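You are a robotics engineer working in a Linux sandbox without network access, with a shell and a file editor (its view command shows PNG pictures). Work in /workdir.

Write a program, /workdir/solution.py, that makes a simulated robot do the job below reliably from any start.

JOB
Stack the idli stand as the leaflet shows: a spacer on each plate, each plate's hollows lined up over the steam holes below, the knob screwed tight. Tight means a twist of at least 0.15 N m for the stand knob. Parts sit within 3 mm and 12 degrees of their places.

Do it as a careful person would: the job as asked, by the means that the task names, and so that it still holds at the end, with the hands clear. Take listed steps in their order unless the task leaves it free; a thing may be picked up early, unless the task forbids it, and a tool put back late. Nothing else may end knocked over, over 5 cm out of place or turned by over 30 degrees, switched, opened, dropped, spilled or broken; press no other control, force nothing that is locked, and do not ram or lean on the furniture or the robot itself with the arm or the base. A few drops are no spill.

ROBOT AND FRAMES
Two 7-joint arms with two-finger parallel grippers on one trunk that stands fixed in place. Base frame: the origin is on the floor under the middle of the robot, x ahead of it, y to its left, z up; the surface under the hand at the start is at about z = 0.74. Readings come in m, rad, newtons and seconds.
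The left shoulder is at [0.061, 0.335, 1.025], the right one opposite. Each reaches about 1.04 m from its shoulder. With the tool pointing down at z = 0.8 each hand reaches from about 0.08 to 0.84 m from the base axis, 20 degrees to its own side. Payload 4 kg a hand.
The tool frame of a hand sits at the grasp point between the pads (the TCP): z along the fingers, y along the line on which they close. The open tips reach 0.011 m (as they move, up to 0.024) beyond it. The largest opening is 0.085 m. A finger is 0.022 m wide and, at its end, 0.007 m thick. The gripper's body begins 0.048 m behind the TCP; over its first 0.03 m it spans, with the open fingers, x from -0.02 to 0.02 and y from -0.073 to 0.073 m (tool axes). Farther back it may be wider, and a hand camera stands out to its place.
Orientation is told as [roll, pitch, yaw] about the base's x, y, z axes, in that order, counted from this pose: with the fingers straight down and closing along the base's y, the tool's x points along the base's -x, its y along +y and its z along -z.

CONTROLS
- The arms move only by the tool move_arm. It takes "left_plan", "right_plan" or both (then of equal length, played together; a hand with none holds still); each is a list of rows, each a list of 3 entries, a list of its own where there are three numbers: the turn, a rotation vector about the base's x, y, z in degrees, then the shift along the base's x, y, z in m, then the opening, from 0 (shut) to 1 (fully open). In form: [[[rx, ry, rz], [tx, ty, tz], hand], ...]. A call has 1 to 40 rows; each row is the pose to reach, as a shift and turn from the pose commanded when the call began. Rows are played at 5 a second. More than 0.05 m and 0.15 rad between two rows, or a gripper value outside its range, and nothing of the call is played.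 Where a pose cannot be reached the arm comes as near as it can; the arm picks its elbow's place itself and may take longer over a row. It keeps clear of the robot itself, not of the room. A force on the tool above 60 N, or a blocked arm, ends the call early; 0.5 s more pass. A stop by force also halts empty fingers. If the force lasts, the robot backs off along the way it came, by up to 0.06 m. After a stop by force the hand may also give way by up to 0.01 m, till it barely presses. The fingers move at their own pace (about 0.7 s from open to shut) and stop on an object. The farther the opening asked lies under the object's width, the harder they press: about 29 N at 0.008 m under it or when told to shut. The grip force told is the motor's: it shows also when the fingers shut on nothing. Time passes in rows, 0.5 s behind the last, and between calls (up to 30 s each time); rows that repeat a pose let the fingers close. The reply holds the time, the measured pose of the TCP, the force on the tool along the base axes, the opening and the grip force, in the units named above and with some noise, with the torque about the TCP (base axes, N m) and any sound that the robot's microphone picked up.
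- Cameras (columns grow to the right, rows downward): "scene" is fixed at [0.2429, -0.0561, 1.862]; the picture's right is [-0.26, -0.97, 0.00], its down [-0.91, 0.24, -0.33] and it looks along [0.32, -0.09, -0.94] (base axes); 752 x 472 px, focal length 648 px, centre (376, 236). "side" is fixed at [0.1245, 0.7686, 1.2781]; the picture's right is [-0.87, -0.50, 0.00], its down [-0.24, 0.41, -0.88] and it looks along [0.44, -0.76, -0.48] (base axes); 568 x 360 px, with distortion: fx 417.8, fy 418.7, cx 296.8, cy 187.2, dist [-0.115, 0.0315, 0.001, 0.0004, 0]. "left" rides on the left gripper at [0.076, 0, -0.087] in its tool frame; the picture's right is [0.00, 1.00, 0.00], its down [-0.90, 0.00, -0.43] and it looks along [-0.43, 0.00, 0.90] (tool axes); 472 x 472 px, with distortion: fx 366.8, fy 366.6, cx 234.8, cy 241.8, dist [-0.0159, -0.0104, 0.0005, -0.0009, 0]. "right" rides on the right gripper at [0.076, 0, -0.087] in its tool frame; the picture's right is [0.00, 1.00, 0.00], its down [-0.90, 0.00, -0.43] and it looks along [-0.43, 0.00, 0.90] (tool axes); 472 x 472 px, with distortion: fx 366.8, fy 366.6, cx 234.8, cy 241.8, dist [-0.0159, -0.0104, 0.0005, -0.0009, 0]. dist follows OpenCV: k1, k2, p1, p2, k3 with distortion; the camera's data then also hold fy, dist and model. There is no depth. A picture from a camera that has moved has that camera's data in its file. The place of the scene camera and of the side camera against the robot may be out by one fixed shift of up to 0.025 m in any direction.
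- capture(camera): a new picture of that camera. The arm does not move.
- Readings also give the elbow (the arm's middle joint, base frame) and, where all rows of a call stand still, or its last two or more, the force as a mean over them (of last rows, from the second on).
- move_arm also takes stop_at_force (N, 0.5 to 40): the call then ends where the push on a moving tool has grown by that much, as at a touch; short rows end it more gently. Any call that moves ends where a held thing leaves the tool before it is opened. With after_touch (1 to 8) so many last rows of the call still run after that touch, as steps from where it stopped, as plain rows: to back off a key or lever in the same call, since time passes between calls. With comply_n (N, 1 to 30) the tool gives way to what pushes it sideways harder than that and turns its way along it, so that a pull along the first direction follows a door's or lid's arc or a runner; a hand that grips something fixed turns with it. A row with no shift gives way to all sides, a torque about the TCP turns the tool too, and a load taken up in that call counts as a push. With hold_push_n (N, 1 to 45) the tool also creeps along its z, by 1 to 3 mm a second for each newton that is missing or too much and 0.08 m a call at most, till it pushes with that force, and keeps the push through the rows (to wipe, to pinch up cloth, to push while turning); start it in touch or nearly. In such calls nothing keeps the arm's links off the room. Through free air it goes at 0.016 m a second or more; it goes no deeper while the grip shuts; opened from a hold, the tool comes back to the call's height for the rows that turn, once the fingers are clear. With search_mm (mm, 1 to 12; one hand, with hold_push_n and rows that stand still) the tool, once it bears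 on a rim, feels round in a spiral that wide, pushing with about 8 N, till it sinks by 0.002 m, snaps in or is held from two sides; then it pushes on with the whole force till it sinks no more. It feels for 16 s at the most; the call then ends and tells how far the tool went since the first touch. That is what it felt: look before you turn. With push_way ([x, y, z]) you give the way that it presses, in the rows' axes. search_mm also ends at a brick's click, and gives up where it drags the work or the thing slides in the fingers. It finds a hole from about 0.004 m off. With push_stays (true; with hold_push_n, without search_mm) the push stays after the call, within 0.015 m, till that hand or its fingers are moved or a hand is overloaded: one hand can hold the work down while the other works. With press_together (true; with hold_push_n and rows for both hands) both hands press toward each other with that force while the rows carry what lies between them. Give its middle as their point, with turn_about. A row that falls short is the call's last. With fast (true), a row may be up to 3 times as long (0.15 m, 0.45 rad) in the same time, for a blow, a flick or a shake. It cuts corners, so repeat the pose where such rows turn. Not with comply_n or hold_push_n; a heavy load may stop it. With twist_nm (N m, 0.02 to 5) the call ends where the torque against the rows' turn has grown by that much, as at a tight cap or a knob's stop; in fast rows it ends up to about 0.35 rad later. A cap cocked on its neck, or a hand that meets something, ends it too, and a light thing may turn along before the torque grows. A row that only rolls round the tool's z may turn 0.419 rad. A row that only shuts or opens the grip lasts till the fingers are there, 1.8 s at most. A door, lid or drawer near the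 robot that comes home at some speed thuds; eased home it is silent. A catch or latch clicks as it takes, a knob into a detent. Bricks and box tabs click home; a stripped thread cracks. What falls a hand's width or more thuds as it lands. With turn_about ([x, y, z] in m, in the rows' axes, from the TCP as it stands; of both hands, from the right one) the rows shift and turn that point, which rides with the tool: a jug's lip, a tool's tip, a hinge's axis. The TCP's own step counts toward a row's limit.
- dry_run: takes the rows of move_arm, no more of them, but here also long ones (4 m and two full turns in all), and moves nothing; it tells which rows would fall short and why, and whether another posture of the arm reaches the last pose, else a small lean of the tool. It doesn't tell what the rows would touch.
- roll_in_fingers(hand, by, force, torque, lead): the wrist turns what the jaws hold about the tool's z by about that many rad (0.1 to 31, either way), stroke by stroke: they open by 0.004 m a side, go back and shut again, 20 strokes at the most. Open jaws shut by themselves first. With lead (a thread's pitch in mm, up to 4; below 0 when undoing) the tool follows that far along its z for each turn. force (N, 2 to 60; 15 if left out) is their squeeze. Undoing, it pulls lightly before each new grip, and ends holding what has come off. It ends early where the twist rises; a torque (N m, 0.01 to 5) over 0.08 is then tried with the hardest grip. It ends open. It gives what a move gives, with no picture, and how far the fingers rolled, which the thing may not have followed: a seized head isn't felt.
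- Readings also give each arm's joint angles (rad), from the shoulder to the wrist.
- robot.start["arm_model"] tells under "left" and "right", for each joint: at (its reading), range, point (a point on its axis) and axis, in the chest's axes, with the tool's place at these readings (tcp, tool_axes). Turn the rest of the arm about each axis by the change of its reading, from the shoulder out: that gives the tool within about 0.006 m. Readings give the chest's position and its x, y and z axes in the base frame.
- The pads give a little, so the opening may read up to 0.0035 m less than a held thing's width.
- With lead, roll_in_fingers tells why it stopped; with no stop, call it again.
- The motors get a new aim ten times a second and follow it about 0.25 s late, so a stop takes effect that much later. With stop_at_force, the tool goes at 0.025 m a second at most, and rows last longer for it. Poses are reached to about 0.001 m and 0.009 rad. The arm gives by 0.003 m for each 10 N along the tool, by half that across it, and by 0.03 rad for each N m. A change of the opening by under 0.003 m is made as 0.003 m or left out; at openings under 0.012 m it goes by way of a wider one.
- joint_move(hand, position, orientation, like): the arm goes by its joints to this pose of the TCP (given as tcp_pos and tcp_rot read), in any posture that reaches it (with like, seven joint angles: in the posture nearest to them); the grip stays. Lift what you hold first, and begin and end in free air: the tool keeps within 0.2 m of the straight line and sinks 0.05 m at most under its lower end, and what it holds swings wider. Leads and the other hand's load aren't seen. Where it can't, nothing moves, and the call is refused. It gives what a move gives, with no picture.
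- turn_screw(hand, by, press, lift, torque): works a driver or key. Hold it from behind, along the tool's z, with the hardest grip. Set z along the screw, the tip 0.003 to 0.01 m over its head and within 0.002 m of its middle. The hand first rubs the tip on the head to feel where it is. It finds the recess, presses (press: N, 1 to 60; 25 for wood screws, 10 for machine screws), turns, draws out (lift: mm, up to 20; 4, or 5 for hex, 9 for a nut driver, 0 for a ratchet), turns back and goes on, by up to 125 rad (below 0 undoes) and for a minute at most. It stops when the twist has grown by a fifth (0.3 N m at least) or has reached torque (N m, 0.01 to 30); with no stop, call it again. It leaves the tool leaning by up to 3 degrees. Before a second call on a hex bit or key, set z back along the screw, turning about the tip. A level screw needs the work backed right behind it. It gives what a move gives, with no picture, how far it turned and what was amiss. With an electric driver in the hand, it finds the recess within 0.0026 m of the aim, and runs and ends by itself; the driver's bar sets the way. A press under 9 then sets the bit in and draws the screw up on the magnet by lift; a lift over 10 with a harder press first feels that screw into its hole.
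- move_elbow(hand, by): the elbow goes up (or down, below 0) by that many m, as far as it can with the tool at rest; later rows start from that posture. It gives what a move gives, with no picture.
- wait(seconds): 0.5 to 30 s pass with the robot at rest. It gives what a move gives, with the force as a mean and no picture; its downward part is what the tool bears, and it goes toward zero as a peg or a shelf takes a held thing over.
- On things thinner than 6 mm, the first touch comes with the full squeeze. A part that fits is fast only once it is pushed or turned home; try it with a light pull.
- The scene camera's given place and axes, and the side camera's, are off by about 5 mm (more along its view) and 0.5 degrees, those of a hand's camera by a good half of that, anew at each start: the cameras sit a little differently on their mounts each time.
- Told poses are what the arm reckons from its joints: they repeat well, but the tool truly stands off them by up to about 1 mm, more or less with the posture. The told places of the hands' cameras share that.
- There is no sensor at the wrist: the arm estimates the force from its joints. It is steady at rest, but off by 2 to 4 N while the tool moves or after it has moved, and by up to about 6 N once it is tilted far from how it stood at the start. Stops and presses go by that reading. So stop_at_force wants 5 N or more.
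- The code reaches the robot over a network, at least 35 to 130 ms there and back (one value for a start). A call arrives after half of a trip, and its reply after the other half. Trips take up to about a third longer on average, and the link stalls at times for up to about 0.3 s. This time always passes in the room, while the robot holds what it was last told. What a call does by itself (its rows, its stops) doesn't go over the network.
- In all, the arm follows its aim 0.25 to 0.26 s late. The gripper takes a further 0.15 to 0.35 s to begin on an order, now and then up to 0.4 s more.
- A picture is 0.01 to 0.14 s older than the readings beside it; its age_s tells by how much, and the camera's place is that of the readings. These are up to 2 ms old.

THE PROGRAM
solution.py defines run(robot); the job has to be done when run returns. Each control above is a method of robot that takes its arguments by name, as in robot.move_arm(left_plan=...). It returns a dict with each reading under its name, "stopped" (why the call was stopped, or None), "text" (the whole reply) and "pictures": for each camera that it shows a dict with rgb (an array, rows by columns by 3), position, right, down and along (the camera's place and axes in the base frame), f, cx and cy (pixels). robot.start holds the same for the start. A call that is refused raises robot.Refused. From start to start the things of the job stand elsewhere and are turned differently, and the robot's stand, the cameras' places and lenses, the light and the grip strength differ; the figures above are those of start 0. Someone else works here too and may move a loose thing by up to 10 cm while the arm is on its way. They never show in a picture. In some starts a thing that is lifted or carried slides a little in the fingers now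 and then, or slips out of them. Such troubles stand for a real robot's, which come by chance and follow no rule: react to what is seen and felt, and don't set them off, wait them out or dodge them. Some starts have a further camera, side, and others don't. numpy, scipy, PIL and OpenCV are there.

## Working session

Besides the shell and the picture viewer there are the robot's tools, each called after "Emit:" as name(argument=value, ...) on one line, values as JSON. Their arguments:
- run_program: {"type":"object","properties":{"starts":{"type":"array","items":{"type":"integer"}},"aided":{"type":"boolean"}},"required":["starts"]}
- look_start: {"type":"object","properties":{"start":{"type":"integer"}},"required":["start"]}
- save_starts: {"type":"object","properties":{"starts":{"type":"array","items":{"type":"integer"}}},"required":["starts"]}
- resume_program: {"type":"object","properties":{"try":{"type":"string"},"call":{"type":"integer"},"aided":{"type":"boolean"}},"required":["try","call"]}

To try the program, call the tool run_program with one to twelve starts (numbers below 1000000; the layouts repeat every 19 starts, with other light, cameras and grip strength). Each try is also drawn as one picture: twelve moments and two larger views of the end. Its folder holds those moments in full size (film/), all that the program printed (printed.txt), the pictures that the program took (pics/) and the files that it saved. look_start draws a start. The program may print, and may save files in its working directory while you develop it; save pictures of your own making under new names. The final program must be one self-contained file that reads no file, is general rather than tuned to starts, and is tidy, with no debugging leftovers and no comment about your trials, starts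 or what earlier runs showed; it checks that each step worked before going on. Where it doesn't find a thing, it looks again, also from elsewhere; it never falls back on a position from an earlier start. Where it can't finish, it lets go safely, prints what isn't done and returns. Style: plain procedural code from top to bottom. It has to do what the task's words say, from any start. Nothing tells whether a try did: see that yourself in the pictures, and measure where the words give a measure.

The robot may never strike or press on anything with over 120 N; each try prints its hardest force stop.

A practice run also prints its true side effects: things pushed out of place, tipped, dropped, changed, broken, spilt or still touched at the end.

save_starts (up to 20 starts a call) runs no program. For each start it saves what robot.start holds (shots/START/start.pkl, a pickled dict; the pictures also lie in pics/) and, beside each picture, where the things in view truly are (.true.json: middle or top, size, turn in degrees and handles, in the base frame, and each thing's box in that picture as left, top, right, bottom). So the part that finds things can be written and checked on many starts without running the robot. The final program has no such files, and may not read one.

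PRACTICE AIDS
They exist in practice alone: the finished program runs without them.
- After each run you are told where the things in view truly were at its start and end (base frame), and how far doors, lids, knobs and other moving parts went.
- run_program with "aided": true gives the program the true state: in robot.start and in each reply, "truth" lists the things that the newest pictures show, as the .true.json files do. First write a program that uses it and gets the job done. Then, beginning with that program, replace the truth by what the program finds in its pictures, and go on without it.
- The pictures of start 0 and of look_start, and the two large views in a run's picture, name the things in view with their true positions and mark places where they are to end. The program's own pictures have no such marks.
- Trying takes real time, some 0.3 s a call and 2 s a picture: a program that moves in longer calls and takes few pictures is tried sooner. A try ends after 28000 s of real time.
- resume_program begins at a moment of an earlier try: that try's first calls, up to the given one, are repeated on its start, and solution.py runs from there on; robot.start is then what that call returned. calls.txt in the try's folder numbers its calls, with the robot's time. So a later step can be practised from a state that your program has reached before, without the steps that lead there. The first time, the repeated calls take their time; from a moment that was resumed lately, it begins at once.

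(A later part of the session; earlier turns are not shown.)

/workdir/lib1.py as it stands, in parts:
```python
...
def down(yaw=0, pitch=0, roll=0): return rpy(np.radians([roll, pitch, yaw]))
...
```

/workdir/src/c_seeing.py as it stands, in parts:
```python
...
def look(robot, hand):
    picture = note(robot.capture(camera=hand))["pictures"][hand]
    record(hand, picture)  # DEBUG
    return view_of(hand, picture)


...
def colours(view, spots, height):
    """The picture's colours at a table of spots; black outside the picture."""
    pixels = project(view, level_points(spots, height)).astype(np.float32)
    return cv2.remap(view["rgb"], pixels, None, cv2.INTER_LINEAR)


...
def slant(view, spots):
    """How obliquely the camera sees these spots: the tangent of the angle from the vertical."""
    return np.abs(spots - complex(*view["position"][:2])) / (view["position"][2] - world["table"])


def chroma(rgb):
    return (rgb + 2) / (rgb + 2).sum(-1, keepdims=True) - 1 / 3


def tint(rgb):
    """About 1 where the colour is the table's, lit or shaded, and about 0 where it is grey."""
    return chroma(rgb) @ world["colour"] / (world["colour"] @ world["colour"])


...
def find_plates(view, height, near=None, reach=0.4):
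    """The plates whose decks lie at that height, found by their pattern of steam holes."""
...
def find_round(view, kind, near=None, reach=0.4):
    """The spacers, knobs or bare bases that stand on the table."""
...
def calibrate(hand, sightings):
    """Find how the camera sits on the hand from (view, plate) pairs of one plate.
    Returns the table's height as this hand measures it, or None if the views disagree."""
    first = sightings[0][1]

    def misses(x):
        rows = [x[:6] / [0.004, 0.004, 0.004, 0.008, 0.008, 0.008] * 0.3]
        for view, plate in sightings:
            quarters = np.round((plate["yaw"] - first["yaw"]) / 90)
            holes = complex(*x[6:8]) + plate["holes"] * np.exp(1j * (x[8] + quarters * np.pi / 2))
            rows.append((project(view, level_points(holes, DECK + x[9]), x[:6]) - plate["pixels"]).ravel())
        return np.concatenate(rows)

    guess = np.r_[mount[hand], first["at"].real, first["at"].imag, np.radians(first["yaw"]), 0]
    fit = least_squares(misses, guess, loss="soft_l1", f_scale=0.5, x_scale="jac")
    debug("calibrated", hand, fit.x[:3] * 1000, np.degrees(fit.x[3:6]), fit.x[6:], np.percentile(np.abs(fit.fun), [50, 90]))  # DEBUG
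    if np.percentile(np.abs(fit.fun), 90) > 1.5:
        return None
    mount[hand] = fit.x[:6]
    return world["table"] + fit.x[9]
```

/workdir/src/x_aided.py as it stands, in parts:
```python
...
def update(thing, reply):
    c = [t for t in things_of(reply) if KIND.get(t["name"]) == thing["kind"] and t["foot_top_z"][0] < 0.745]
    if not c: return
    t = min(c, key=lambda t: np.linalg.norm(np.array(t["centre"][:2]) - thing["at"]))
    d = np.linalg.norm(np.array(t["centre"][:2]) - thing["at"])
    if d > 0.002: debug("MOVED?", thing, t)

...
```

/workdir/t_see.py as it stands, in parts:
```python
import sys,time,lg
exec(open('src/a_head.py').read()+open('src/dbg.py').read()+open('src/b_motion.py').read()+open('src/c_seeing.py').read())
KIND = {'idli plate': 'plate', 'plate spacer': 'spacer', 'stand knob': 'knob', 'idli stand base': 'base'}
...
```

```bash
cd /workdir && cat > src/a_head.py <<'E'
"""Stack the idli stand: four plates with a spacer on each, every plate turned 45 degrees
from the one below, and the knob screwed tight on top.

The hands lean while they hold a part, so that the rod passes beside the gripper and the
part can be guided all the way down.  A hand pose is [x, y, z, yaw, lean]: the place of the
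fingertips' lowest point in metres, then two angles in degrees.  A spot on the table is the
complex number x + iy.
"""
import itertools

import cv2
import numpy as np
from scipy import ndimage
from scipy.optimize import least_squares
from scipy.spatial.transform import Rotation

# ---------------------------------------------------------------- the parts (metres)

ORDER = ["plate", "spacer"] * 4 + ["knob"]
RADIUS = {"plate": 0.0925, "spacer": 0.0085, "knob": 0.016, "base": 0.062}
HEIGHT = {"plate": 0.028, "spacer": 0.016, "knob": 0.031}
GRIP_WIDTH = {"plate": 0.018, "spacer": 0.017, "knob": 0.032}
GRIP_DEPTH = {"plate": 0.011, "spacer": 0.013, "knob": 0.022}
BELLY = {"plate": 0.012, "spacer": 0.0, "knob": 0.0}    # how far a part hangs below its bore
DECK = 0.0144           # height of a plate's steam holes over its lowest point
COLLAR = 0.028          # height of the face that the first plate rests on
LEVEL = 0.016           # what a plate or a spacer adds to the stack
ROD_TOP = 0.168
ROD_RADIUS = 0.004
KNOB_LEAD_IN = 0.005    # how far the knob slips over the rod before its thread takes
THREAD_PITCH = 0.00125
STEAM_HOLES = np.array([radius * np.exp(1j * np.radians(45 + 90 * quarter + aside))
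                        for quarter in range(4) for radius, aside in ((0.0621, 0), (0.0766, -6.01), (0.0766, 6.01))])
# Height and radius of the outline that a round thing shows from above.
OUTLINE = {"spacer": (0.016, 0.0085), "knob": (0.0275, 0.0152), "base": (0.003, 0.062)}

# ---------------------------------------------------------------- the robot

SIDE = {"left": 1, "right": -1}
OTHER = {"left": "right", "right": "left"}
DOWN = np.diag([-1.0, 1.0, -1.0])
POSTURE = [0.0, 0.35, 0.0, 1.6, -0.4, 1.35, -1.2]
CAMERA = np.array([0.076, 0.0, -0.087])
SIGHT = np.array([-0.43, 0.0, 0.903])
FULL_OPENING = 0.085
PLAY = 0.016            # the fingers open this much wider than the part
SQUEEZE = 0.012         # and are told to shut this much narrower
TRAVEL = 0.21           # height of the fingertips at which the hand and its load clear the rod
LEANS = (0, 15, 25, 31, 37)
# Balls (x, y, z, radius in the tool frame) that cover the hand and the wrist, fingers left out.
HAND_BALLS = np.array([
    [0, 0.052, -0.058, 0.022], [0, -0.052, -0.058, 0.022], [0, 0.018, -0.07, 0.026], [0, -0.018, -0.07, 0.026],
    [-0.038, 0, -0.097, 0.021], [0.078, 0, -0.098, 0.024], [0.06, 0.025, -0.152, 0.028], [0.06, -0.025, -0.152, 0.028],
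    [0, 0, -0.12, 0.043], [0, 0, -0.18, 0.047], [0, 0, -0.245, 0.05], [0, 0, -0.31, 0.06]])
# The same for one finger, with y counted from its pad.
FINGER_BALLS = np.array([
    [0.007, 0.004, 0.019, 0.005], [-0.007, 0.004, 0.019, 0.005], [0.005, 0.007, 0.008, 0.008],
    [-0.005, 0.007, 0.008, 0.008], [0, 0.008, -0.006, 0.013], [0, 0.014, -0.026, 0.02]])

reading = {}    # the newest readings
aim = {}        # per hand: the commanded pose, TCP and opening
mount = {}      # per hand: how its camera really sits, as a shift and a turn
world = {}      # what is known of the table and the things on it


class Setback(Exception):
    """A step did not turn out as expected."""


def expect(condition, otherwise):
    if not condition:
        raise Setback(otherwise)

E
cat > src/b_motion.py <<'E'

# ---------------------------------------------------------------- moving

def note(reply):
    reading.update({key: value for key, value in reply.items() if key != "pictures"})
    return reply


def frame_of(pose):
    """TCP position and tool axes for a pose or an array of poses."""
    pose = np.asarray(pose, float)
    axes = Rotation.from_euler("yz", np.stack([-pose[..., 4], pose[..., 3]], -1), degrees=True).as_matrix() @ DOWN
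    corner = 0.010 * np.clip(pose[..., 4] / 20, -1, 1)
    return pose[..., :3] - axes[..., 0] * corner[..., None] - axes[..., 2] * 0.0235, axes


def tool_frame(hand):
    axes = Rotation.from_euler("xyz", reading[hand + "_tcp_rot"]).as_matrix() @ DOWN
    return np.array(reading[hand + "_tcp_pos"]), axes


def measured_pose(hand):
    tcp, axes = tool_frame(hand)
    yaw = np.degrees(np.arctan2(-axes[0, 1], axes[1, 1]))
    yaw += 360 * np.round((aim[hand]["pose"][3] - yaw) / 360)
    pose = np.array([0, 0, 0, yaw, np.degrees(np.arctan2(-axes[2, 0], -axes[2, 2]))])
    pose[:3] = tcp - frame_of(pose)[0]
    return pose


def take_aim(hand):
    """Count the following moves from where the hand really is."""
    tcp, axes = tool_frame(hand)
    aim[hand].update(pose=measured_pose(hand), tcp=tcp, axes=axes)


def move(robot, hand, *poses, width=None, pace=0.045, swing=0.135, pressing=False, **options):
    """Go through the poses in straight legs, by pace (m) and swing (rad) a row.  Returns whether
    the last one was reached; a pressing hand is not expected to get there."""
    if width is not None:
        aim[hand]["width"] = width
    opening = float(np.clip(aim[hand]["width"] / FULL_OPENING, 0, 1))
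    steps, last = [], aim[hand]["pose"]
    for pose in np.array(poses, float):
        turn = np.radians(np.hypot(*(pose - last)[3:]))
        rows = int(np.ceil(max((np.linalg.norm((pose - last)[:3]) + 0.03 * turn) / pace, turn / swing, 1)))
        speed = np.ones(rows) if options else np.r_[0.5, np.ones(rows - 1), 0.5]
        if not np.allclose(pose, last):
            steps += list(last + (pose - last) * (np.cumsum(speed) / speed.sum())[:, None])
        last = pose
    for chunk in np.array_split(np.array(steps + [last]), len(steps) // 22 + 1):
        tcps, axes = frame_of(chunk)
        turns = Rotation.from_matrix(axes @ aim[hand]["axes"].T).as_rotvec(degrees=True)
        plan = [[turn.tolist(), shift.tolist(), opening] for turn, shift in zip(turns, tcps - aim[hand]["tcp"])]
        reply = note(robot.move_arm(**{hand + "_plan": plan}, **options))
        tcp, reached = tool_frame(hand)
        askew = Rotation.from_matrix(reached @ axes[-1].T)
        if reply["stopped"] or not pressing and (np.linalg.norm(tcp - tcps[-1]) > 0.006 or askew.magnitude() > 0.035):
            debug("move fell short", hand, np.round(chunk[-1], 3), np.round(tcp - tcps[-1], 4), extra_lines(reply)) if "changed by as much" not in reply["text"] else 0  # DEBUG
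            take_aim(hand)
            return False
        share = 0 if pressing or options else 0.25
        aim[hand].update(pose=chunk[-1], tcp=tcps[-1] + share * (tcp - tcps[-1]),
                         axes=Rotation.from_rotvec(share * askew.as_rotvec()).as_matrix() @ axes[-1])
    return True


def go(robot, hand, *poses, **options):
    expect(move(robot, hand, *poses, **options), f"the {hand} hand was stopped on its way")


def set_fingers(robot, hand, width):
    aim[hand]["width"] = width
    row = [[0, 0, 0], [0, 0, 0], float(width / FULL_OPENING)]
    note(robot.move_arm(**{hand + "_plan": [row] * 3}))


def shifted(pose, by=0j, dz=0.0, turn=0.0):
    return np.asarray(pose, float) + [by.real, by.imag, dz, turn, 0]


def heading(yaw):
    return np.exp(1j * np.radians(yaw))


def aloft(pose):
    """The pose raised to where the hand and what it holds clear the rod."""
    pose = np.array(pose, float)
    pose[..., 2] = np.maximum(pose[..., 2], world["table"] + TRAVEL)
    return pose


def transit(start, goal):
    """Legs that lead an empty hand over all things to the goal, upright for a long turn."""
    start, goal = np.broadcast_arrays(start, goal)
    legs = np.stack([aloft(start) + (aloft(goal) - aloft(start)) * share for share in (0, 0.2, 0.8, 1)] + [goal], -2)
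    legs[..., 1:3, 4] *= np.clip(1.5 - np.abs(goal - start)[..., 3:4] / 120, 0, 1)
    return legs


def travel(robot, hand, goal, width=FULL_OPENING):
    legs = transit(aim[hand]["pose"], goal)
    go(robot, hand, *legs[[0, 3, 4] if abs(legs[0, 3] - legs[3, 3]) <= 60 else slice(None)], width=width)


def go_home(robot, hand):
    """Bring the empty hand high to its own side, with the arm in its usual posture."""
    home = np.array([0.46, SIDE[hand] * 0.38, world["table"] + 0.34, SIDE[hand] * 270, 0])
    start = aloft(aim[hand]["pose"])
    move(robot, hand, start)
    move(robot, hand, [np.clip(start[0], 0.42, 0.55), start[1], home[2] - 0.03, start[3], 0])
    tcp, axes = frame_of(home)
    angles = Rotation.from_matrix(axes @ DOWN).as_euler("xyz")
    note(robot.joint_move(hand=hand, position=tcp.tolist(), orientation=angles.tolist(), like=POSTURE))
    aim[hand]["pose"] = home
    take_aim(hand)


# ---------------------------------------------------------------- planning

def arm_chain(hand, joints):
    """Joint points, joint axes, TCP and tool axes for an array of postures."""
    model = reading["arm_model"][hand]
    turn = np.tile(np.array(reading["chest axes"]).T, (len(joints), 1, 1))
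    origin = np.tile(reading["chest position"], (len(joints), 1))
    points, axes = [], []
    for k in range(7):
        points.append(turn @ model["point"][k] + origin)
        axes.append(turn @ model["axis"][k])
        step = Rotation.from_rotvec(axes[k] * (joints[:, k] - model["at"][k])[:, None]).as_matrix()
        turn = step @ turn
        origin = np.einsum("nij,nj->ni", step, origin - points[k]) + points[k]
    return np.stack(points, 1), np.stack(axes, 1), turn @ model["tcp"] + origin, turn @ np.array(model["tool_axes"]).T


def hand_balls(poses, width):
    """Middles (n, m, 3) and radii (m) of the balls that cover the hand at each pose."""
    finger = FINGER_BALLS + [0, width / 2, 0, 0]
    balls = np.vstack([HAND_BALLS, finger, finger * [1, -1, 1, 1]])
    tcp, axes = frame_of(poses)
    return tcp[:, None] + balls[:, :3] @ axes.transpose(0, 2, 1), balls[:, 3]


def room_gap(middles, radii):
    """Least distance of each set of balls from the leaflet's slope and from the table's ends."""
    height = middles[..., 2] - world["table"]
    slope = np.maximum(0.88 * (world["leaflet"] + 0.5 * height - middles[..., 0]), height - 0.27)
    ends = np.minimum(middles[..., 1] - world["ends"][0], world["ends"][1] - middles[..., 1]) + 0.09
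    return (np.minimum(slope, ends) - radii).min(-1)


def stack_height():
    """Height over the table of the face that the next part is to rest on."""
    return COLLAR + LEVEL * world["stacked"]


def top_deck(stacked):
    """Height of the uppermost plate's steam holes when that many parts are on the stand."""
    return COLLAR - BELLY["plate"] + DECK + 2 * LEVEL * min((stacked - 1) // 2, 3)


def posts(without, stacked):
    """Everything on the table as upright cylinders: spot, radius, height."""
    rows = [(world["stand"], ROD_RADIUS, ROD_TOP), (world["stand"], RADIUS["base"], 0.012)]
    if stacked:
        rows.append((world["stand"], RADIUS["plate"], top_deck(stacked) + 0.007))
    for thing in world["things"]:
        if thing is not without and thing["kind"] == "plate":
            rows += [(thing["at"], RADIUS["plate"], DECK + 0.007), (thing["at"], 0.009, HEIGHT["plate"])]
        elif thing is not without:
            rows.append((thing["at"], RADIUS[thing["kind"]] + 0.001, HEIGHT[thing["kind"]]))
    return rows


def clearance(poses, width, without=None, stacked=None):
    """Least distance between the things around and the hand, as it comes down to each pose."""
    middles, radii = hand_balls(np.concatenate([shifted(poses, dz=dz) for dz in (0, 0.02, 0.04, 0.07, 0.1, 0.14)]), width)
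    gap = room_gap(middles, radii)
    for spot, radius, height in posts(without, world["stacked"] if stacked is None else stacked):
        beside = np.maximum(np.abs(middles[..., 0] + 1j * middles[..., 1] - spot) - radius, 0)
        above = np.maximum(middles[..., 2] - world["table"] - height, 0)
        gap = np.minimum(gap, (np.hypot(beside, above) - radii).min(-1))
    return gap.reshape(-1, len(poses)).min(0)


def route_costs(hand, goals, *further):
    """Follow a model of the arm to each goal and on through the further poses.  Smooth routes
    well inside the joints' ranges cost little; those that the arm cannot follow cost infinity."""
    low, high = np.array(reading["arm_model"][hand]["range"]).T
    joints = np.tile(reading[hand + "_joint angles"], (len(goals), 1))
    other_tcp, other_axes = tool_frame(OTHER[hand])
    other = other_tcp + np.outer([0, -0.1, -0.2, -0.3], other_axes[:, 2])
    last = np.tile(aim[hand]["pose"], (len(goals), 1))
    cost, strain = np.zeros(len(goals)), np.zeros(len(goals))
    for leg in [*transit(last, goals).transpose(1, 0, 2), *further]:
        parts = int(np.ceil(max(np.linalg.norm((leg - last)[:, :3], axis=1).max() / 0.04,
                                np.abs(leg - last)[:, 3:].max() / 10, 1)))
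        for share in np.r_[np.arange(1, parts + 1) / parts, 1]:
            poses = last + (leg - last) * share
            goal, goal_axes = frame_of(poses)
            points, axes, tcp, tool = arm_chain(hand, joints)
            error = np.c_[goal - tcp, Rotation.from_matrix(goal_axes @ tool.transpose(0, 2, 1)).as_rotvec()]
            jacobian = np.concatenate([np.cross(axes, tcp[:, None] - points), axes], 2)
            normal = jacobian.transpose(0, 2, 1) @ jacobian + 1e-4 * np.eye(6)
            change = (jacobian @ np.linalg.solve(normal, error[..., None]))[..., 0]
            joints = joints + change
            cost += 0.03 * np.abs(change).sum(1)
            middles, radii = hand_balls(poses, 0.03)
            apart = np.linalg.norm(middles[:, :len(HAND_BALLS), None] - other, axis=-1).min((1, 2))
            slack = np.minimum.reduce([
                (np.minimum(joints - low, high - joints) / [0.5, 0.5, 0.5, 0.25, 0.5, 0.3, 0.5]).min(1) - 0.1,
                (joints[:, 3] - 0.35) / 0.5,
                (np.abs(joints[:, 5]) - 0.2) / 0.4,
                (points[:, 3, 2] - world["table"] - 0.3) / 0.2,
                room_gap(points[:, 3:4], 0.06) / 0.05,
                room_gap(middles, radii) / 0.02,
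                (np.hypot(middles[..., 0], middles[..., 1]) - radii - 0.1).min(1) / 0.05,
                (apart - 0.14) / 0.06])
            strain = np.maximum(strain, 1 - slack)
        last = leg
    return np.where(strain < 1, cost + 3 * strain ** 2, np.inf)


def yaws_of(hand, step=15):
    return SIDE[hand] * np.arange(-45, 346, step)


def sight_poses(hand, spot, height, distances, leans):
    """Poses from which the hand's camera looks at a point."""
    poses = np.array([[0, 0, 0, yaw, lean] for yaw in yaws_of(hand) for lean in leans], float)
    tcp, axes = frame_of(poses)
    target = [spot.real, spot.imag, world["table"] + height]
    return np.concatenate([np.c_[target - axes @ (SIGHT * distance + CAMERA) - tcp, poses[:, 3:]] for distance in distances])


def travel_to_best(robot, hand, poses, dislike=0.0):
    costs = route_costs(hand, poses) + dislike + np.where(clearance(poses, FULL_OPENING) > 0.02, 0, np.inf)
    expect(np.isfinite(costs.min()), f"the {hand} hand finds no place to look from")
    travel(robot, hand, poses[costs.argmin()])


def rest(robot, hand):
    """Take the hand off to its own side, with the stand in view of its camera."""
    poses = sight_poses(hand, world["stand"], 0.05, (0.5, 0.56), (20, 27, 34))
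    poses = poses[(SIDE[hand] * (poses[:, 1] - world["stand"].imag) > 0.25) & (poses[:, 2] > world["table"] + TRAVEL)]
    travel_to_best(robot, hand, poses, poses[:, 4] / 100)


def grip_poses(kind, spot, foot, yaws, lean):
    """Poses that hold a part whose lowest point is at that height over the table."""
    height = world["table"] + foot + HEIGHT[kind] - GRIP_DEPTH[kind]
    return np.array([[spot.real, spot.imag, height, yaw, lean] for yaw in yaws])


def ways_to_pick(hand, things, leans, stacked=None):
    """The free and reachable grips on the things, easiest first: (thing, pose, cost of its tightness)."""
    ways = []
    for thing, lean in itertools.product(things, leans):
        poses = grip_poses(thing["kind"], thing["at"], 0, yaws_of(hand), lean)
        gaps = clearance(poses, GRIP_WIDTH[thing["kind"]] + PLAY, thing, stacked)
        dislike = 1.5 * np.clip(1 - gaps / 0.02, 0, 1) + 2 * abs(thing["at"] - world["stand"]) + lean / 200
        ways += [(thing, pose, cost) for pose, gap, cost in zip(poses, gaps, dislike) if gap > 0.004]
    if not ways:
        return []
    costs = route_costs(hand, np.array([way[1] for way in ways])) + [way[2] for way in ways]
    return [ways[k] for k in np.argsort(costs)[:60] if np.isfinite(costs[k])]


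def plan_carry(things, goal, foot, leans=LEANS, wanted_yaw=None):
    """The easiest way to take one of the things to the goal: (hand, thing, pick pose, place pose), or None."""
    kind = things[0]["kind"]
    width = GRIP_WIDTH[kind] + PLAY
    leans = [lean for lean in leans
             if clearance(grip_poses(kind, goal, foot, yaws_of("left"), lean), width, things[0]).max() > 0.005]
    best, best_cost = None, np.inf
    for hand in SIDE:
        options = []
        for thing, pick, cost in ways_to_pick(hand, things, leans):
            turns = np.arange(-90, 91, 30) if wanted_yaw is None else (wanted_yaw - thing["yaw"]) % 90 + np.arange(-180, 91, 90)
            places = grip_poses(kind, goal, foot, pick[3] + turns, pick[4])
            options += [(thing, pick, place, cost) for place in places[clearance(places, width, thing) > 0.005]]
        if options:
            picks, places, dislike = (np.array([option[k] for option in options]) for k in (1, 2, 3))
            costs = route_costs(hand, picks, aloft(picks), aloft(places), places) + dislike
            if costs.min() < best_cost:
                best, best_cost = (hand, *options[costs.argmin()][:3]), costs.min()
    debug("plan", kind, round(best_cost, 2), best and (best[0], best[2], best[3]))  # DEBUG
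    return best

E
cat > src/d_steps.py <<'E'

# ---------------------------------------------------------------- finding the things

def find(view, kind, near=None, reach=0.4):
    return find_plates(view, DECK, near, reach) if kind == "plate" else find_round(view, kind, near, reach)


def find_stand(view, near=None, reach=0.4):
    """Sightings of the stand: its uppermost plate, or its foot while it is bare."""
    if world["stacked"]:
        return find_plates(view, top_deck(world["stacked"]), near, reach)
    return find_round(view, "base", near, reach)


def nearest(sightings, spot, within):
    sightings = [sighting for sighting in sightings if abs(sighting["at"] - spot) < within]
    return min(sightings, key=lambda sighting: abs(sighting["at"] - spot), default=None)


def scan(robot, x):
    """Pictures of the whole table from high up, along a line that far ahead."""
    views = []
    for hand in SIDE:
        poses = [[x, SIDE[hand] * y, world["table"] + 0.36 - 0.3 * max(x - 0.52, 0), SIDE[hand] * 270, lean]
                 for y, lean in ((0.42, -15), (0.36, 0), (0.2, 0), (0.04, 0))]
        travel(robot, hand, poses[0])
        for pose in poses:
            move(robot, hand, pose)
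            views.append(look(robot, hand))
        move(robot, hand, poses[1])
    return views


def merged(sightings, apart):
    """One sighting for each thing, the one seen most steeply: from (view, sighting) pairs."""
    kept = []
    for view, sighting in sorted(sightings, key=lambda pair: slant(pair[0], pair[1]["at"]) - len(pair[1].get("holes", ())) / 6):
        if not nearest(kept, sighting["at"], apart):
            kept.append(sighting)
    return kept


def map_table(views):
    """Note the bare parts of the table, its ends and the leaflet's foot."""
    spots = np.arange(0.15, 1.1, 0.005)[None] + 1j * np.arange(-1, 1, 0.005)[:, None]
    bare = np.any([(tint(colours(view, spots, 0)) > 0.6) & (slant(view, spots) < 1.3) for view in views], 0)
    bare = ndimage.binary_opening(bare, iterations=2)
    across = spots.imag[bare.sum(1) > 20, 0]
    far_side = np.where(bare, spots.real, 0).max(1)[np.abs(spots.imag[:, 0]) < 0.3]
    world.update(ends=(across.min(), across.max()), leaflet=ndimage.median_filter(far_side, 9).min(),
                 room=spots[ndimage.distance_transform_edt(bare) * 0.005 > 0.04])


def take_stock(views):
    """Note where the stand and the loose parts are.  Returns what is missing."""
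    sightings = {kind: [(view, sighting) for view in views for sighting in find(view, kind)] for kind in set(ORDER)}
    plates = merged(sightings["plate"], 0.1)
    stands = [stand for stand in merged([(view, sighting) for view in views for sighting in find_stand(view)], 0.1)
              if not nearest(plates, stand["at"], 0.1)]
    things = plates + [thing for kind in ("spacer", "knob") for thing in merged(sightings[kind], 0.018)
                       if not nearest(plates + stands[:1], thing["at"], 0.07)]
    world["things"] = things
    if stands:
        world["stand"] = stands[0]["at"]
    kinds, wanted = [thing["kind"] for thing in things], ORDER[world["stacked"]:]
    debug("stock", stands and np.round(stands[0]["at"], 4), [(t["kind"], np.round(t["at"], 3)) for t in things])  # DEBUG
    return [kind for kind in set(wanted) if kinds.count(kind) < wanted.count(kind)] + ["stand"] * (not stands)


def survey(robot):
    """Look over the table, from further lines too while something is missing."""
    views = []
    for x in (0.52, 0.42, 0.6):
        views += scan(robot, x)
        if "colour" not in world:
            world["colour"] = np.median(np.concatenate([chroma(view["rgb"][:280:4, ::4]) for view in views]), (0, 1))
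        missing = take_stock(views)
        if not missing:
            break
    map_table(views)
    debug("table", world["ends"], world["leaflet"], missing)  # DEBUG
    expect("stand" not in missing, "the stand is not to be seen")
    return views


def calibrate_cameras(robot):
    """Look at a plate from several sides with each hand, to learn how its camera sits and the table's height."""
    plates = [thing for thing in world["things"] if thing["kind"] == "plate"]
    expect(plates, "no plate is to be seen")
    heights = []
    for hand in SIDE:
        spot = nearest(plates, 0.5 + SIDE[hand] * 0.27j, 1)["at"]
        sightings = []
        for leans, distance, turn in (((-15,), 0.33, 0), ((25, 15), 0.25, 0), ((0, -15), 0.3, 1), ((25, 15, 0), 0.25, 0)):
            poses = sight_poses(hand, spot, DECK, (distance,), leans)
            sameness = np.cos(np.radians(poses[:, 3] - aim[hand]["pose"][3])).clip(-0.3, 1)
            travel_to_best(robot, hand, poses, 2 * turn * sameness - poses[:, 4] / 150)
            view = look(robot, hand)
            plate = nearest(find(view, "plate", spot, 0.04), spot, 0.03)
            expect(plate, "a plate is no longer where it was")
            sightings.append((view, plate))
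        heights.append(calibrate(hand, sightings))
        rest(robot, hand)
    world.update(table=np.mean(heights), calibrated=True)


def see_stand(view):
    """The stand where it was last known to be, or None."""
    return nearest(find_stand(view, world["stand"], 0.03), world["stand"], 0.015)


def measure_stand(robot, hand, yaw):
    """Look at the stand from near by, with the hand turned about as it will be when it works there."""
    for leans in ((0, 10, 20), (-10, 0)):
        poses = sight_poses(hand, world["stand"], stack_height(), (0.26, 0.3, 0.34), leans)
        travel_to_best(robot, hand, poses, np.abs(poses[:, 3] - yaw) / 100)
        stand = see_stand(look(robot, hand))
        if stand:
            world["stand"] = stand["at"]
            debug("stand", np.round(stand["at"], 4), round(stand["yaw"], 1), len(stand.get("holes", [])), true_error("base", stand["at"]))  # DEBUG
            return stand
    raise Setback("the stand is no longer where it was")


# ---------------------------------------------------------------- handling a part

def holds(hand, kind):
    return abs(reading[hand + "_width"] - GRIP_WIDTH[kind]) < 0.004


def pick_up(robot, hand, thing, pick):
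    """Take the thing and lift it a little.  Returns how far its axis lies ahead of the fingertips."""
    kind = thing["kind"]
    travel(robot, hand, shifted(pick, dz=0.1), width=GRIP_WIDTH[kind] + PLAY)
    seen = []
    for dz in (0.1, 0.04):
        go(robot, hand, shifted(pick, dz=dz))
        sighting = nearest(find(look(robot, hand), kind, thing["at"], 0.02), thing["at"], 0.008)
        debug("see", kind, sighting and (true_error(kind, sighting["at"]), round(sighting["yaw"], 1)))  # DEBUG
        expect(sighting, f"a {kind} is no longer where it was")
        seen.append(sighting["at"])
        thing.update(at=np.mean(seen), yaw=sighting["yaw"])
        pick[:2] = thing["at"].real, thing["at"].imag
    go(robot, hand, shifted(pick, dz=0.025))
    move(robot, hand, pick, pace=0.004, stop_at_force=7)
    expect(measured_pose(hand)[2] < pick[2] + 0.002, f"something is in the way beside the {kind}")
    set_fingers(robot, hand, GRIP_WIDTH[kind] - SQUEEZE)
    expect(holds(hand, kind), f"the fingers missed the {kind}")
    world["held"] = (hand, thing, pick)
    ahead = ((thing["at"] - complex(*measured_pose(hand)[:2])) / heading(pick[3])).real
    world["grip view"] = look(robot, hand)
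    debug("picked", kind, round(ahead, 4), reading[hand + "_width"], reading[hand + "_grip_force"], in_hand(hand, kind))  # DEBUG
    go(robot, hand, shifted(pick, dz=0.03), pace=0.015)
    return ahead


def let_go(robot, hand, kind):
    """Open the fingers and draw them back along their length."""
    set_fingers(robot, hand, GRIP_WIDTH[kind] + PLAY)
    world["held"] = None
    pose = measured_pose(hand)
    back = pose - np.r_[0.05 * frame_of(pose)[1][:, 2], 0, 0]
    if pose[2] < world["table"] + COLLAR:
        back = shifted(pose, dz=0.05)
    move(robot, hand, shifted(pose, dz=0.003), back, aloft(back), pace=0.025)


def put_down(robot, hand, thing, pose):
    """Stand the held thing on the table."""
    move(robot, hand, aloft(aim[hand]["pose"]), aloft(pose), shifted(pose, dz=0.025))
    move(robot, hand, shifted(pose, dz=-0.004), pace=0.002, stop_at_force=6)
    thing["at"] = complex(*pose[:2])
    let_go(robot, hand, thing["kind"])


def set_aside(robot, thing):
    """Move a small part to a bare spot where it is easy to take."""
    spots = world["room"]
    gaps = np.min([np.abs(spots - spot) - radius for spot, radius, _ in posts(thing, 1)], 0)
    dislike = np.abs(spots - thing["at"]) + 2 * np.abs(spots.real - 0.47) + 5 * np.maximum(0.09 - gaps, 0)
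    spot = spots[np.argmin(dislike + np.maximum(np.abs(spots.imag) - 0.3, 0))]
    plan = plan_carry([thing], spot, 0)
    expect(plan, f"a {thing['kind']} is out of reach")
    hand, _, pick, place = plan
    pick_up(robot, hand, thing, pick)
    put_down(robot, hand, thing, place)
    rest(robot, hand)


def make_room(robot):
    """Move those small parts away that the next plate would cover or shut in."""
    for thing in world["things"]:
        gap = abs(thing["at"] - world["stand"]) - RADIUS["plate"] - RADIUS[thing["kind"]]
        if thing["kind"] != "plate" and gap < 0.09:
            if gap < 0.008 or not any(ways_to_pick(hand, [thing], LEANS, world["stacked"] + 1) for hand in SIDE):
                set_aside(robot, thing)


def thread_on(robot, hand, kind, over):
    """Feel for the rod with the part's bore, starting from a pose 4 mm over the rod's tip."""
    pecks = [0j] + [radius * heading(turn + 60 * k) for radius, turn in ((0.0026, 0), (0.0045, 30), (0.0052, 0)) for k in range(6)]
    enough = 0.0033 if kind == "knob" else 0.007
    for peck in pecks:
        start = shifted(over, peck * heading(over[3]))
        go(robot, hand, start, pace=0.01)
        move(robot, hand, shifted(start, dz=-0.017), pace=0.0012, stop_at_force=12)
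        expect(holds(hand, kind), f"the {kind} slipped out of the fingers")
        sunk = over[2] - 0.004 - measured_pose(hand)[2]
        debug("peck", np.round(peck * 1000, 1), round(sunk * 1000, 1), in_hand(hand, kind) if peck == 0 else "")  # DEBUG
        if sunk > enough:
            return start
        go(robot, hand, start, pace=0.004)
    raise Setback(f"the {kind} did not go onto the rod")


def seat(robot, hand, kind, place):
    """Guide the threaded part down the rod until it rests on the stack."""
    move(robot, hand, shifted(place, dz=0.007), pace=0.005, stop_at_force=12)
    touched = not move(robot, hand, shifted(place, dz=-0.008), pace=0.0015, stop_at_force=7)
    debug("seat", touched, (measured_pose(hand) - place)[:3] * 1000)  # DEBUG
    expect(touched and abs(measured_pose(hand)[2] - place[2]) < 0.004, f"the {kind} did not come to rest at its height")


def quarter_off(angle):
    """The angle's distance from the nearest multiple of 90 degrees, with its sign."""
    return (angle + 45) % 90 - 45


def add_part(robot, kind):
    """Put the next part on the rod."""
    if kind == "plate":
        make_room(robot)
    things = [thing for thing in world["things"] if thing["kind"] == kind]
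    expect(things, f"no {kind} is to be seen")
    foot = (ROD_TOP - KNOB_LEAD_IN if kind == "knob" else stack_height()) - BELLY[kind]
    wanted_yaw = world["top yaw"] + 45 if kind == "plate" and world["stacked"] else None
    plan = plan_carry(things, world["stand"], foot, LEANS[:3] if kind == "knob" else LEANS, wanted_yaw)
    if plan is None and kind != "plate":
        set_aside(robot, nearest(things, world["stand"], 2))
        return
    expect(plan, f"no {kind} is within reach")
    hand, thing, pick, place = plan

    if kind == "plate":
        stand = measure_stand(robot, hand, place[3])
        watched = see_stand(look(robot, OTHER[hand]))
    ahead = pick_up(robot, hand, thing, pick)
    if wanted_yaw is not None:
        wanted_yaw = stand["yaw"] + 45
        place[3] += quarter_off(wanted_yaw - thing["yaw"] - place[3] + pick[3])
    place[:2] = world["stand"].real, world["stand"].imag
    if kind == "plate":
        go(robot, hand, aloft(pick), aloft(place))
        stand = see_stand(look(robot, OTHER[hand]))
        debug("watch", watched and stand and np.round((stand["at"] - watched["at"]) * 1000, 1))  # DEBUG
        expect(not watched or stand and abs(stand["at"] - watched["at"]) < 0.004, "the stand is no longer where it was")
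        look(robot, hand)
    else:
        go(robot, hand, aloft(pick), shifted(aloft(place), -0.0022 * place[4] * heading(place[3])))
        stand = see_stand(look(robot, hand))
        expect(stand, "the stand is no longer where it was")
        debug("stand", np.round(stand["at"], 4), round(stand["yaw"], 1), len(stand.get("holes", [])), true_error("base", stand["at"]))  # DEBUG
        world["stand"] = stand["at"]
    debug("carried", in_hand(hand, kind))  # DEBUG
    place = shifted(place, world["stand"] - ahead * heading(place[3]) - complex(*place[:2]))

    over = shifted(place, dz=ROD_TOP + 0.004 - foot - BELLY[kind])
    go(robot, hand, aloft(over), over, pace=0.02)
    place[:2] = thread_on(robot, hand, kind, over)[:2]
    if kind != "knob":
        seat(robot, hand, kind, place)
    let_go(robot, hand, kind)
    world["things"] = [other for other in world["things"] if other is not thing]
    world["stacked"] += 1
    world["stand"] = complex(*place[:2])
    if kind == "plate":
        world["top yaw"] = measure_stand(robot, hand, place[3])["yaw"]
        debug("yaw off", wanted_yaw and quarter_off(world["top yaw"] - wanted_yaw))  # DEBUG
    rest(robot, hand)


# ---------------------------------------------------------------- the knob

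def plan_strokes():
    """How best to turn the knob: the hand, its pose at a stroke's beginning, and the stroke in degrees."""
    best, best_cost = None, np.inf
    for hand, stroke in itertools.product(SIDE, (270, 180, 120, 90, 60)):
        poses = np.concatenate([grip_poses("knob", world["stand"], ROD_TOP - KNOB_LEAD_IN, yaws_of(hand), lean) for lean in (0, 10, 20)])
        costs = route_costs(hand, poses, shifted(poses, turn=-stroke)) + 150 / stroke + poses[:, 4] / 20
        if costs.min() < best_cost:
            best, best_cost = (hand, poses[costs.argmin()], stroke), costs.min()
    debug("strokes", best, best_cost)  # DEBUG
    expect(best, "the knob is out of reach")
    return best


def twist(robot, hand):
    """The torque with which the knob resists a clockwise turn, give or take the joints' friction."""
    return note(robot.wait(seconds=0.5))[hand + "_torque"][2]


def tighten_knob(robot):
    """Run the knob down in strokes.  The last ones press it down, so that the stand cannot turn along."""
    hand, start, stroke = plan_strokes()
    measure_stand(robot, hand, start[3])
    start[:2] = world["stand"].real, world["stand"].imag
    travel(robot, hand, shifted(start, dz=0.035), width=GRIP_WIDTH["knob"] + PLAY)
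    go(robot, hand, start, pace=0.008)
    swing = 0.135 if start[4] == 0 else 0.09
    free_travel = ROD_TOP - KNOB_LEAD_IN - COLLAR - 8 * LEVEL
    while world["turned"] < 360 * (free_travel / THREAD_PITCH + 4):
        sunk = min(world["turned"] / 360 * THREAD_PITCH, free_travel)
        pose = shifted(start, dz=-sunk)
        go(robot, hand, pose, swing=0.135)
        set_fingers(robot, hand, GRIP_WIDTH["knob"] - SQUEEZE)
        expect(holds(hand, "knob"), "the knob is not on the rod")
        if sunk + stroke / 360 * THREAD_PITCH < free_travel - 0.0007:
            go(robot, hand, shifted(pose, dz=-stroke / 360 * THREAD_PITCH, turn=-stroke), swing=swing)
            world["turned"] += stroke
            set_fingers(robot, hand, GRIP_WIDTH["knob"] + PLAY)
            knob_state(robot, hand)  # DEBUG
            continue
        go(robot, hand, shifted(pose, dz=-0.009), pace=0.003, pressing=True)
        twists = [0.0]
        for turn in range(30, stroke + 1, 30):
            go(robot, hand, shifted(pose, dz=-0.009, turn=-turn), swing=swing, pressing=True)
            world["turned"] += 30
            twists.append(reading[hand + "_torque"][2])
            if np.mean(twists[-2:]) > 0.3:
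                break
        loaded = twist(robot, hand)
        debug("pressed", reading[hand + "_ft_force"], np.round(twists, 2), loaded)  # DEBUG
        go(robot, hand, shifted(pose, turn=-turn), pace=0.003, pressing=True)
        set_fingers(robot, hand, GRIP_WIDTH["knob"] + PLAY)
        given = loaded - twist(robot, hand)
        debug("given", given)  # DEBUG
        knob_state(robot, hand)  # DEBUG
        if given > 0.25:
            world["tight"] = given
            let_go(robot, hand, "knob")
            rest(robot, hand)
            return
    raise Setback("the knob does not get tight")


# ---------------------------------------------------------------- the job

def free_hands(robot):
    """Put back what a hand holds, and bring both hands home."""
    if world["held"]:
        hand, thing, pick = world["held"]
        if holds(hand, thing["kind"]):
            move(robot, hand, aloft(aim[hand]["pose"]), pace=0.015)
            put_down(robot, hand, thing, pick)
        world["held"] = None
    for hand in sorted(SIDE, key=lambda hand: abs(aim[hand]["pose"][1])):
        set_fingers(robot, hand, min(reading[hand + "_width"] + PLAY, FULL_OPENING))
        go_home(robot, hand)


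def run(robot):
    note(robot.start)
    world.update(table=0.74, stacked=0, turned=0, held=None, tight=None, calibrated=False)
    for hand in SIDE:
        mount[hand] = np.zeros(6)
        aim[hand] = {"pose": np.zeros(5), "width": FULL_OPENING}
        take_aim(hand)
    for _ in range(4):
        try:
            free_hands(robot)
            views = survey(robot)
            if not world["calibrated"]:
                calibrate_cameras(robot)
                take_stock(views)
                map_table(views)
            for hand in SIDE:
                rest(robot, hand)
            while world["stacked"] < len(ORDER):
                add_part(robot, ORDER[world["stacked"]])
            tighten_knob(robot)
            print(f"Done: the stand is stacked and the knob tightened with {world['tight']:.2f} N m.")
            return
        except (Setback, robot.Refused) as setback:
            print(f"Setback: {setback}.")
            dump_truth(robot)  # DEBUG
    free_hands(robot)
    print("Not done:", ", ".join(ORDER[world["stacked"]:] + ["tightening the knob"]))
E
cat > src/dbg.py <<'E'
import pickle, time, traceback  # DEBUG
np.set_printoptions(precision=4, suppress=True, linewidth=200, legacy="1.25")  # DEBUG
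VERBOSE = False  # DEBUG
LOG = []  # DEBUG
KIND = {'idli plate': 'plate', 'plate spacer': 'spacer', 'stand knob': 'knob', 'idli stand base': 'base'}  # DEBUG
def debug(*a): print("[%.0f]" % reading.get("clock", 0), *a)  # DEBUG
def extra_lines(r): return [l for l in r["text"].split("\n") if not l.startswith(("left_", "right_", "chest", "clock", "left joints", "right joints"))]  # DEBUG
def record(hand, picture): LOG.append(dict(tag=" ".join(f.name for f in traceback.extract_stack()[-3:-2]), hand=hand, pic={**{k: v for k, v in picture.items() if k != "rgb"}, "png": cv2.imencode(".png", picture["rgb"])[1]}, truth=reading.get("truth"), stacked=world.get("stacked"), mount=dict(mount), table=world.get("table"), colour=world.get("colour"), stand=world.get("stand"), reading={k: v for k, v in reading.items() if k not in ("text", "truth")}))  # DEBUG
def truths(kind=None): t = reading.get("truth") or []; t = t["things"] if isinstance(t, dict) else t; return [x for x in t if x["name"] in KIND and kind in (None, KIND[x["name"]])]  # DEBUG
def true_error(kind, at): return min([np.round((at - complex(*t["centre"][:2])) * 1000, 1) for t in truths(kind)], key=abs, default=None)  # DEBUG
def in_hand(hand, kind): p = measured_pose(hand); t = min(truths(kind), key=lambda t: np.linalg.norm(t["centre"] - p[:3]), default=None); return t and (np.round((complex(*t["centre"][:2]) - complex(*p[:2])) / heading(p[3]) * 1000, 1), round((t["centre"][2] - p[2]) * 1000, 1), "tilt", t["tilt"], "yaw", round((t["yaw"] - p[3]) % 360))  # DEBUG
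def dump_truth(robot):  # DEBUG
    if reading.get("truth") is not None:  # DEBUG
        note(robot.capture(camera="scene")); debug("TRUTH", [(KIND[t["name"]], t["centre"], t["yaw"], t["tilt"]) for t in truths()])  # DEBUG
def knob_state(robot, hand):  # DEBUG
    if reading.get("truth") is not None:  # DEBUG
        note(robot.capture(camera=hand)); k, b = truths("knob"), truths("base"); debug("knob", world["turned"], k and (k[0]["centre"], k[0]["yaw"]), b and (b[0]["centre"][:2], b[0]["yaw"]), [t["yaw"] for t in sorted(truths("plate"), key=lambda t: t["centre"][2])])  # DEBUG
E
cat > src/z_dbg.py <<'E'
job = run  # DEBUG
def run(robot):  # DEBUG
    try: job(robot)  # DEBUG
    finally: pickle.dump(LOG, open("log.pkl", "wb"))  # DEBUG
E
cat > build.py <<'E'
import sys,re
s=''.join(open('src/'+f).read() for f in ['a_head.py','dbg.py','b_motion.py','c_seeing.py','d_steps.py','z_dbg.py'])
if 'final' in sys.argv:
    s='\n'.join(l for l in s.split('\n') if not l.endswith('# DEBUG')); s=re.sub(r'\n{4,}','\n\n\n',s)
open('solution.py','w').write(s); compile(s,'solution.py','exec')
E
python - <<'E'
s=open('/workdir/src/c_seeing.py').read()
s=s.replace('''    if np.percentile(np.abs(fit.fun), 90) > 1.5:
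        return None
''','''    expect(np.percentile(np.abs(fit.fun), 90) < 1.0, "the views of a plate disagree")
''').replace("Returns the table's height as this hand measures it, or None if the views disagree.","Returns the table's height as this hand measures it.")
open('/workdir/src/c_seeing.py','w').write(s)
E
python build.py; python -m pyflakes solution.py 2>/dev/null
```

```text
(no output)
```

Emit:
run_program(starts=[3], aided=true)

```text
start 3: the program ran to its end; ended at 728 s after 390 calls; force stops 0; side effects: none; picture: runs/013_start3/film.png
truly, at the start (base frame, m): idli stand base middle [0.495, -0.038, 0.824], turned 91.0 degrees; idli plate middle [0.535, 0.148, 0.754], turned 88.0 degrees; plate spacer middle [0.357, -0.119, 0.748], turned -52.0 degrees; idli plate middle [0.55, -0.25, 0.754], turned 65.0 degrees; plate spacer middle [0.297, -0.279, 0.748], turned -135.0 degrees; idli plate middle [0.418, 0.41, 0.754], turned 59.0 degrees; plate spacer middle [0.369, -0.173, 0.748], turned 0.0 degrees; idli plate middle [0.471, -0.463, 0.754], turned 116.0 degrees; plate spacer middle [0.639, -0.085, 0.748], turned 13.0 degrees; stand knob middle [0.328, 0.014, 0.755], turned -134.0 degrees; idli stand leaflet middle [0.815, -0.051, 0.873], turned -98.0 degrees
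truly, at the end (base frame, m): idli stand base middle [0.495, -0.039, 0.824], turned 57.0 degrees; idli plate middle [0.495, -0.039, 0.77], turned 54.0 degrees; plate spacer middle [0.496, -0.039, 0.792], turned -87.0 degrees; idli plate middle [0.495, -0.039, 0.802], turned 9.0 degrees; plate spacer middle [0.495, -0.039, 0.856], turned 160.0 degrees; idli plate middle [0.495, -0.039, 0.866], turned 8.0 degrees; plate spacer middle [0.495, -0.039, 0.824], turned -37.0 degrees; idli plate middle [0.495, -0.039, 0.834], turned 53.0 degrees; plate spacer middle [0.495, -0.039, 0.888], turned 8.0 degrees; stand knob middle [0.495, -0.039, 0.911], turned 110.0 degrees
rue [ 0.8329 -0.0608 -0.0025]
[442] stand (0.4954-0.0399j) 43.3 11 (0.4-0.9j)
[442] yaw off 0.2553780375109511
[445] plan spacer 1.22 ('right', array([   0.6385,   -0.0853,    0.7435, -240.    ,   15.    ]), array([   0.4954,   -0.0399,    0.8835, -210.    ,   15.    ]))
[449] see spacer ((-0.1-0.3j), 0.0)
[450] see spacer ((0.1+0.1j), 0.0)
[456] picked spacer 0.0001 0.017 32.7 ((0.2+0.2j), 4.5, 'tilt', 0, 'yaw', 253)
[460] stand (0.4952-0.0402j) 43.2 9 (0.2-1.2j)
[460] carried ((0.7+0.3j), 4.5, 'tilt', 0, 'yaw', 253)
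[467] peck 0j 13.1 ((0.7+0.3j), 4.6, 'tilt', 0, 'yaw', 253)
[471] seat True [ 0.5078  0.3458 -0.3939]
[478] plan knob 0.6 ('right', array([   0.329 ,    0.0147,    0.7495, -255.    ,    0.    ]), array([   0.4953,   -0.0402,    0.9125, -285.    ,    0.    ]))
[483] see knob ((0.3-1.1j), 0.0)
[485] see knob ((0.2-0.8j), 0.0)
[490] picked knob -0.0001 0.0314 31.5 ((-0.1+0j), 5.9, 'tilt', 0, 'yaw', 121)
[494] stand (0.4952-0.0398j) 43.3 6 (0.2-0.8j)
[494] carried ((-0.1-0.1j), 5.8, 'tilt', 0, 'yaw', 121)
[501] peck 0j 4.2 ((0.7+0.2j), 5.7, 'tilt', 0, 'yaw', 121)
[507] strokes ('left', array([  0.4952,  -0.0397,   0.9125, 240.    ,   0.    ]), 270) 0.8427649728101746
[510] stand (0.4953-0.0393j) 43.3 12 (0.3-0.3j)
[527] knob 270 ([0.495, -0.039, 0.918], -74.0) ([0.495, -0.039], 91.0) [88.0, 43.0, 88.0, 43.0]
[548] knob 540 ([0.495, -0.039, 0.917], 16.0) ([0.495, -0.039], 91.0) [88.0, 43.0, 88.0, 43.0]
[568] knob 810 ([0.495, -0.039, 0.916], 106.0) ([0.495, -0.039], 91.0) [88.0, 43.0, 88.0, 43.0]
[589] knob 1080 ([0.495, -0.039, 0.915], -164.0) ([0.495, -0.039], 91.0) [88.0, 43.0, 88.0, 43.0]
[609] knob 1350 ([0.495, -0.039, 0.914], -74.0) ([0.495, -0.039], 91.0) [88.0, 43.0, 88.0, 43.0]
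[630] knob 1620 ([0.495, -0.039, 0.913], 16.0) ([0.495, -0.039], 91.0) [88.0, 43.0, 88.0, 43.0]
[659] pressed [-1.0, 1.9, 12.4] [ 0.   -0.06 -0.06 -0.3  -0.01  0.03  0.13 -0.04  0.04 -0.08] -0.07
[664] given 0.039999999999999994
[664] knob 1890 ([0.496, -0.04, 0.912], 106.0) ([0.496, -0.04], 91.0) [88.0, 43.0, 88.0, 43.0]
[693] pressed [-1.4, 1.8, 13.1] [ 0.   -0.05 -0.19 -0.03  0.1  -0.06 -0.03 -0.1   0.   -0.01] -0.03
[697] given 0.0
[697] knob 2160 ([0.495, -0.039, 0.911], -164.0) ([0.495, -0.039], 90.0) [88.0, 42.0, 87.0, 42.0]
[716] pressed [-3.3, 1.9, 12.2] [0.   0.16 0.42 0.37] 0.29
[720] given 0.35
[720] knob 2250 ([0.495, -0.039, 0.911], 110.0) ([0.495, -0.039], 57.0) [54.0, 9.0, 53.0, 8.0]
Done: the stand is stacked and the knob tightened with 0.35 N m.
```

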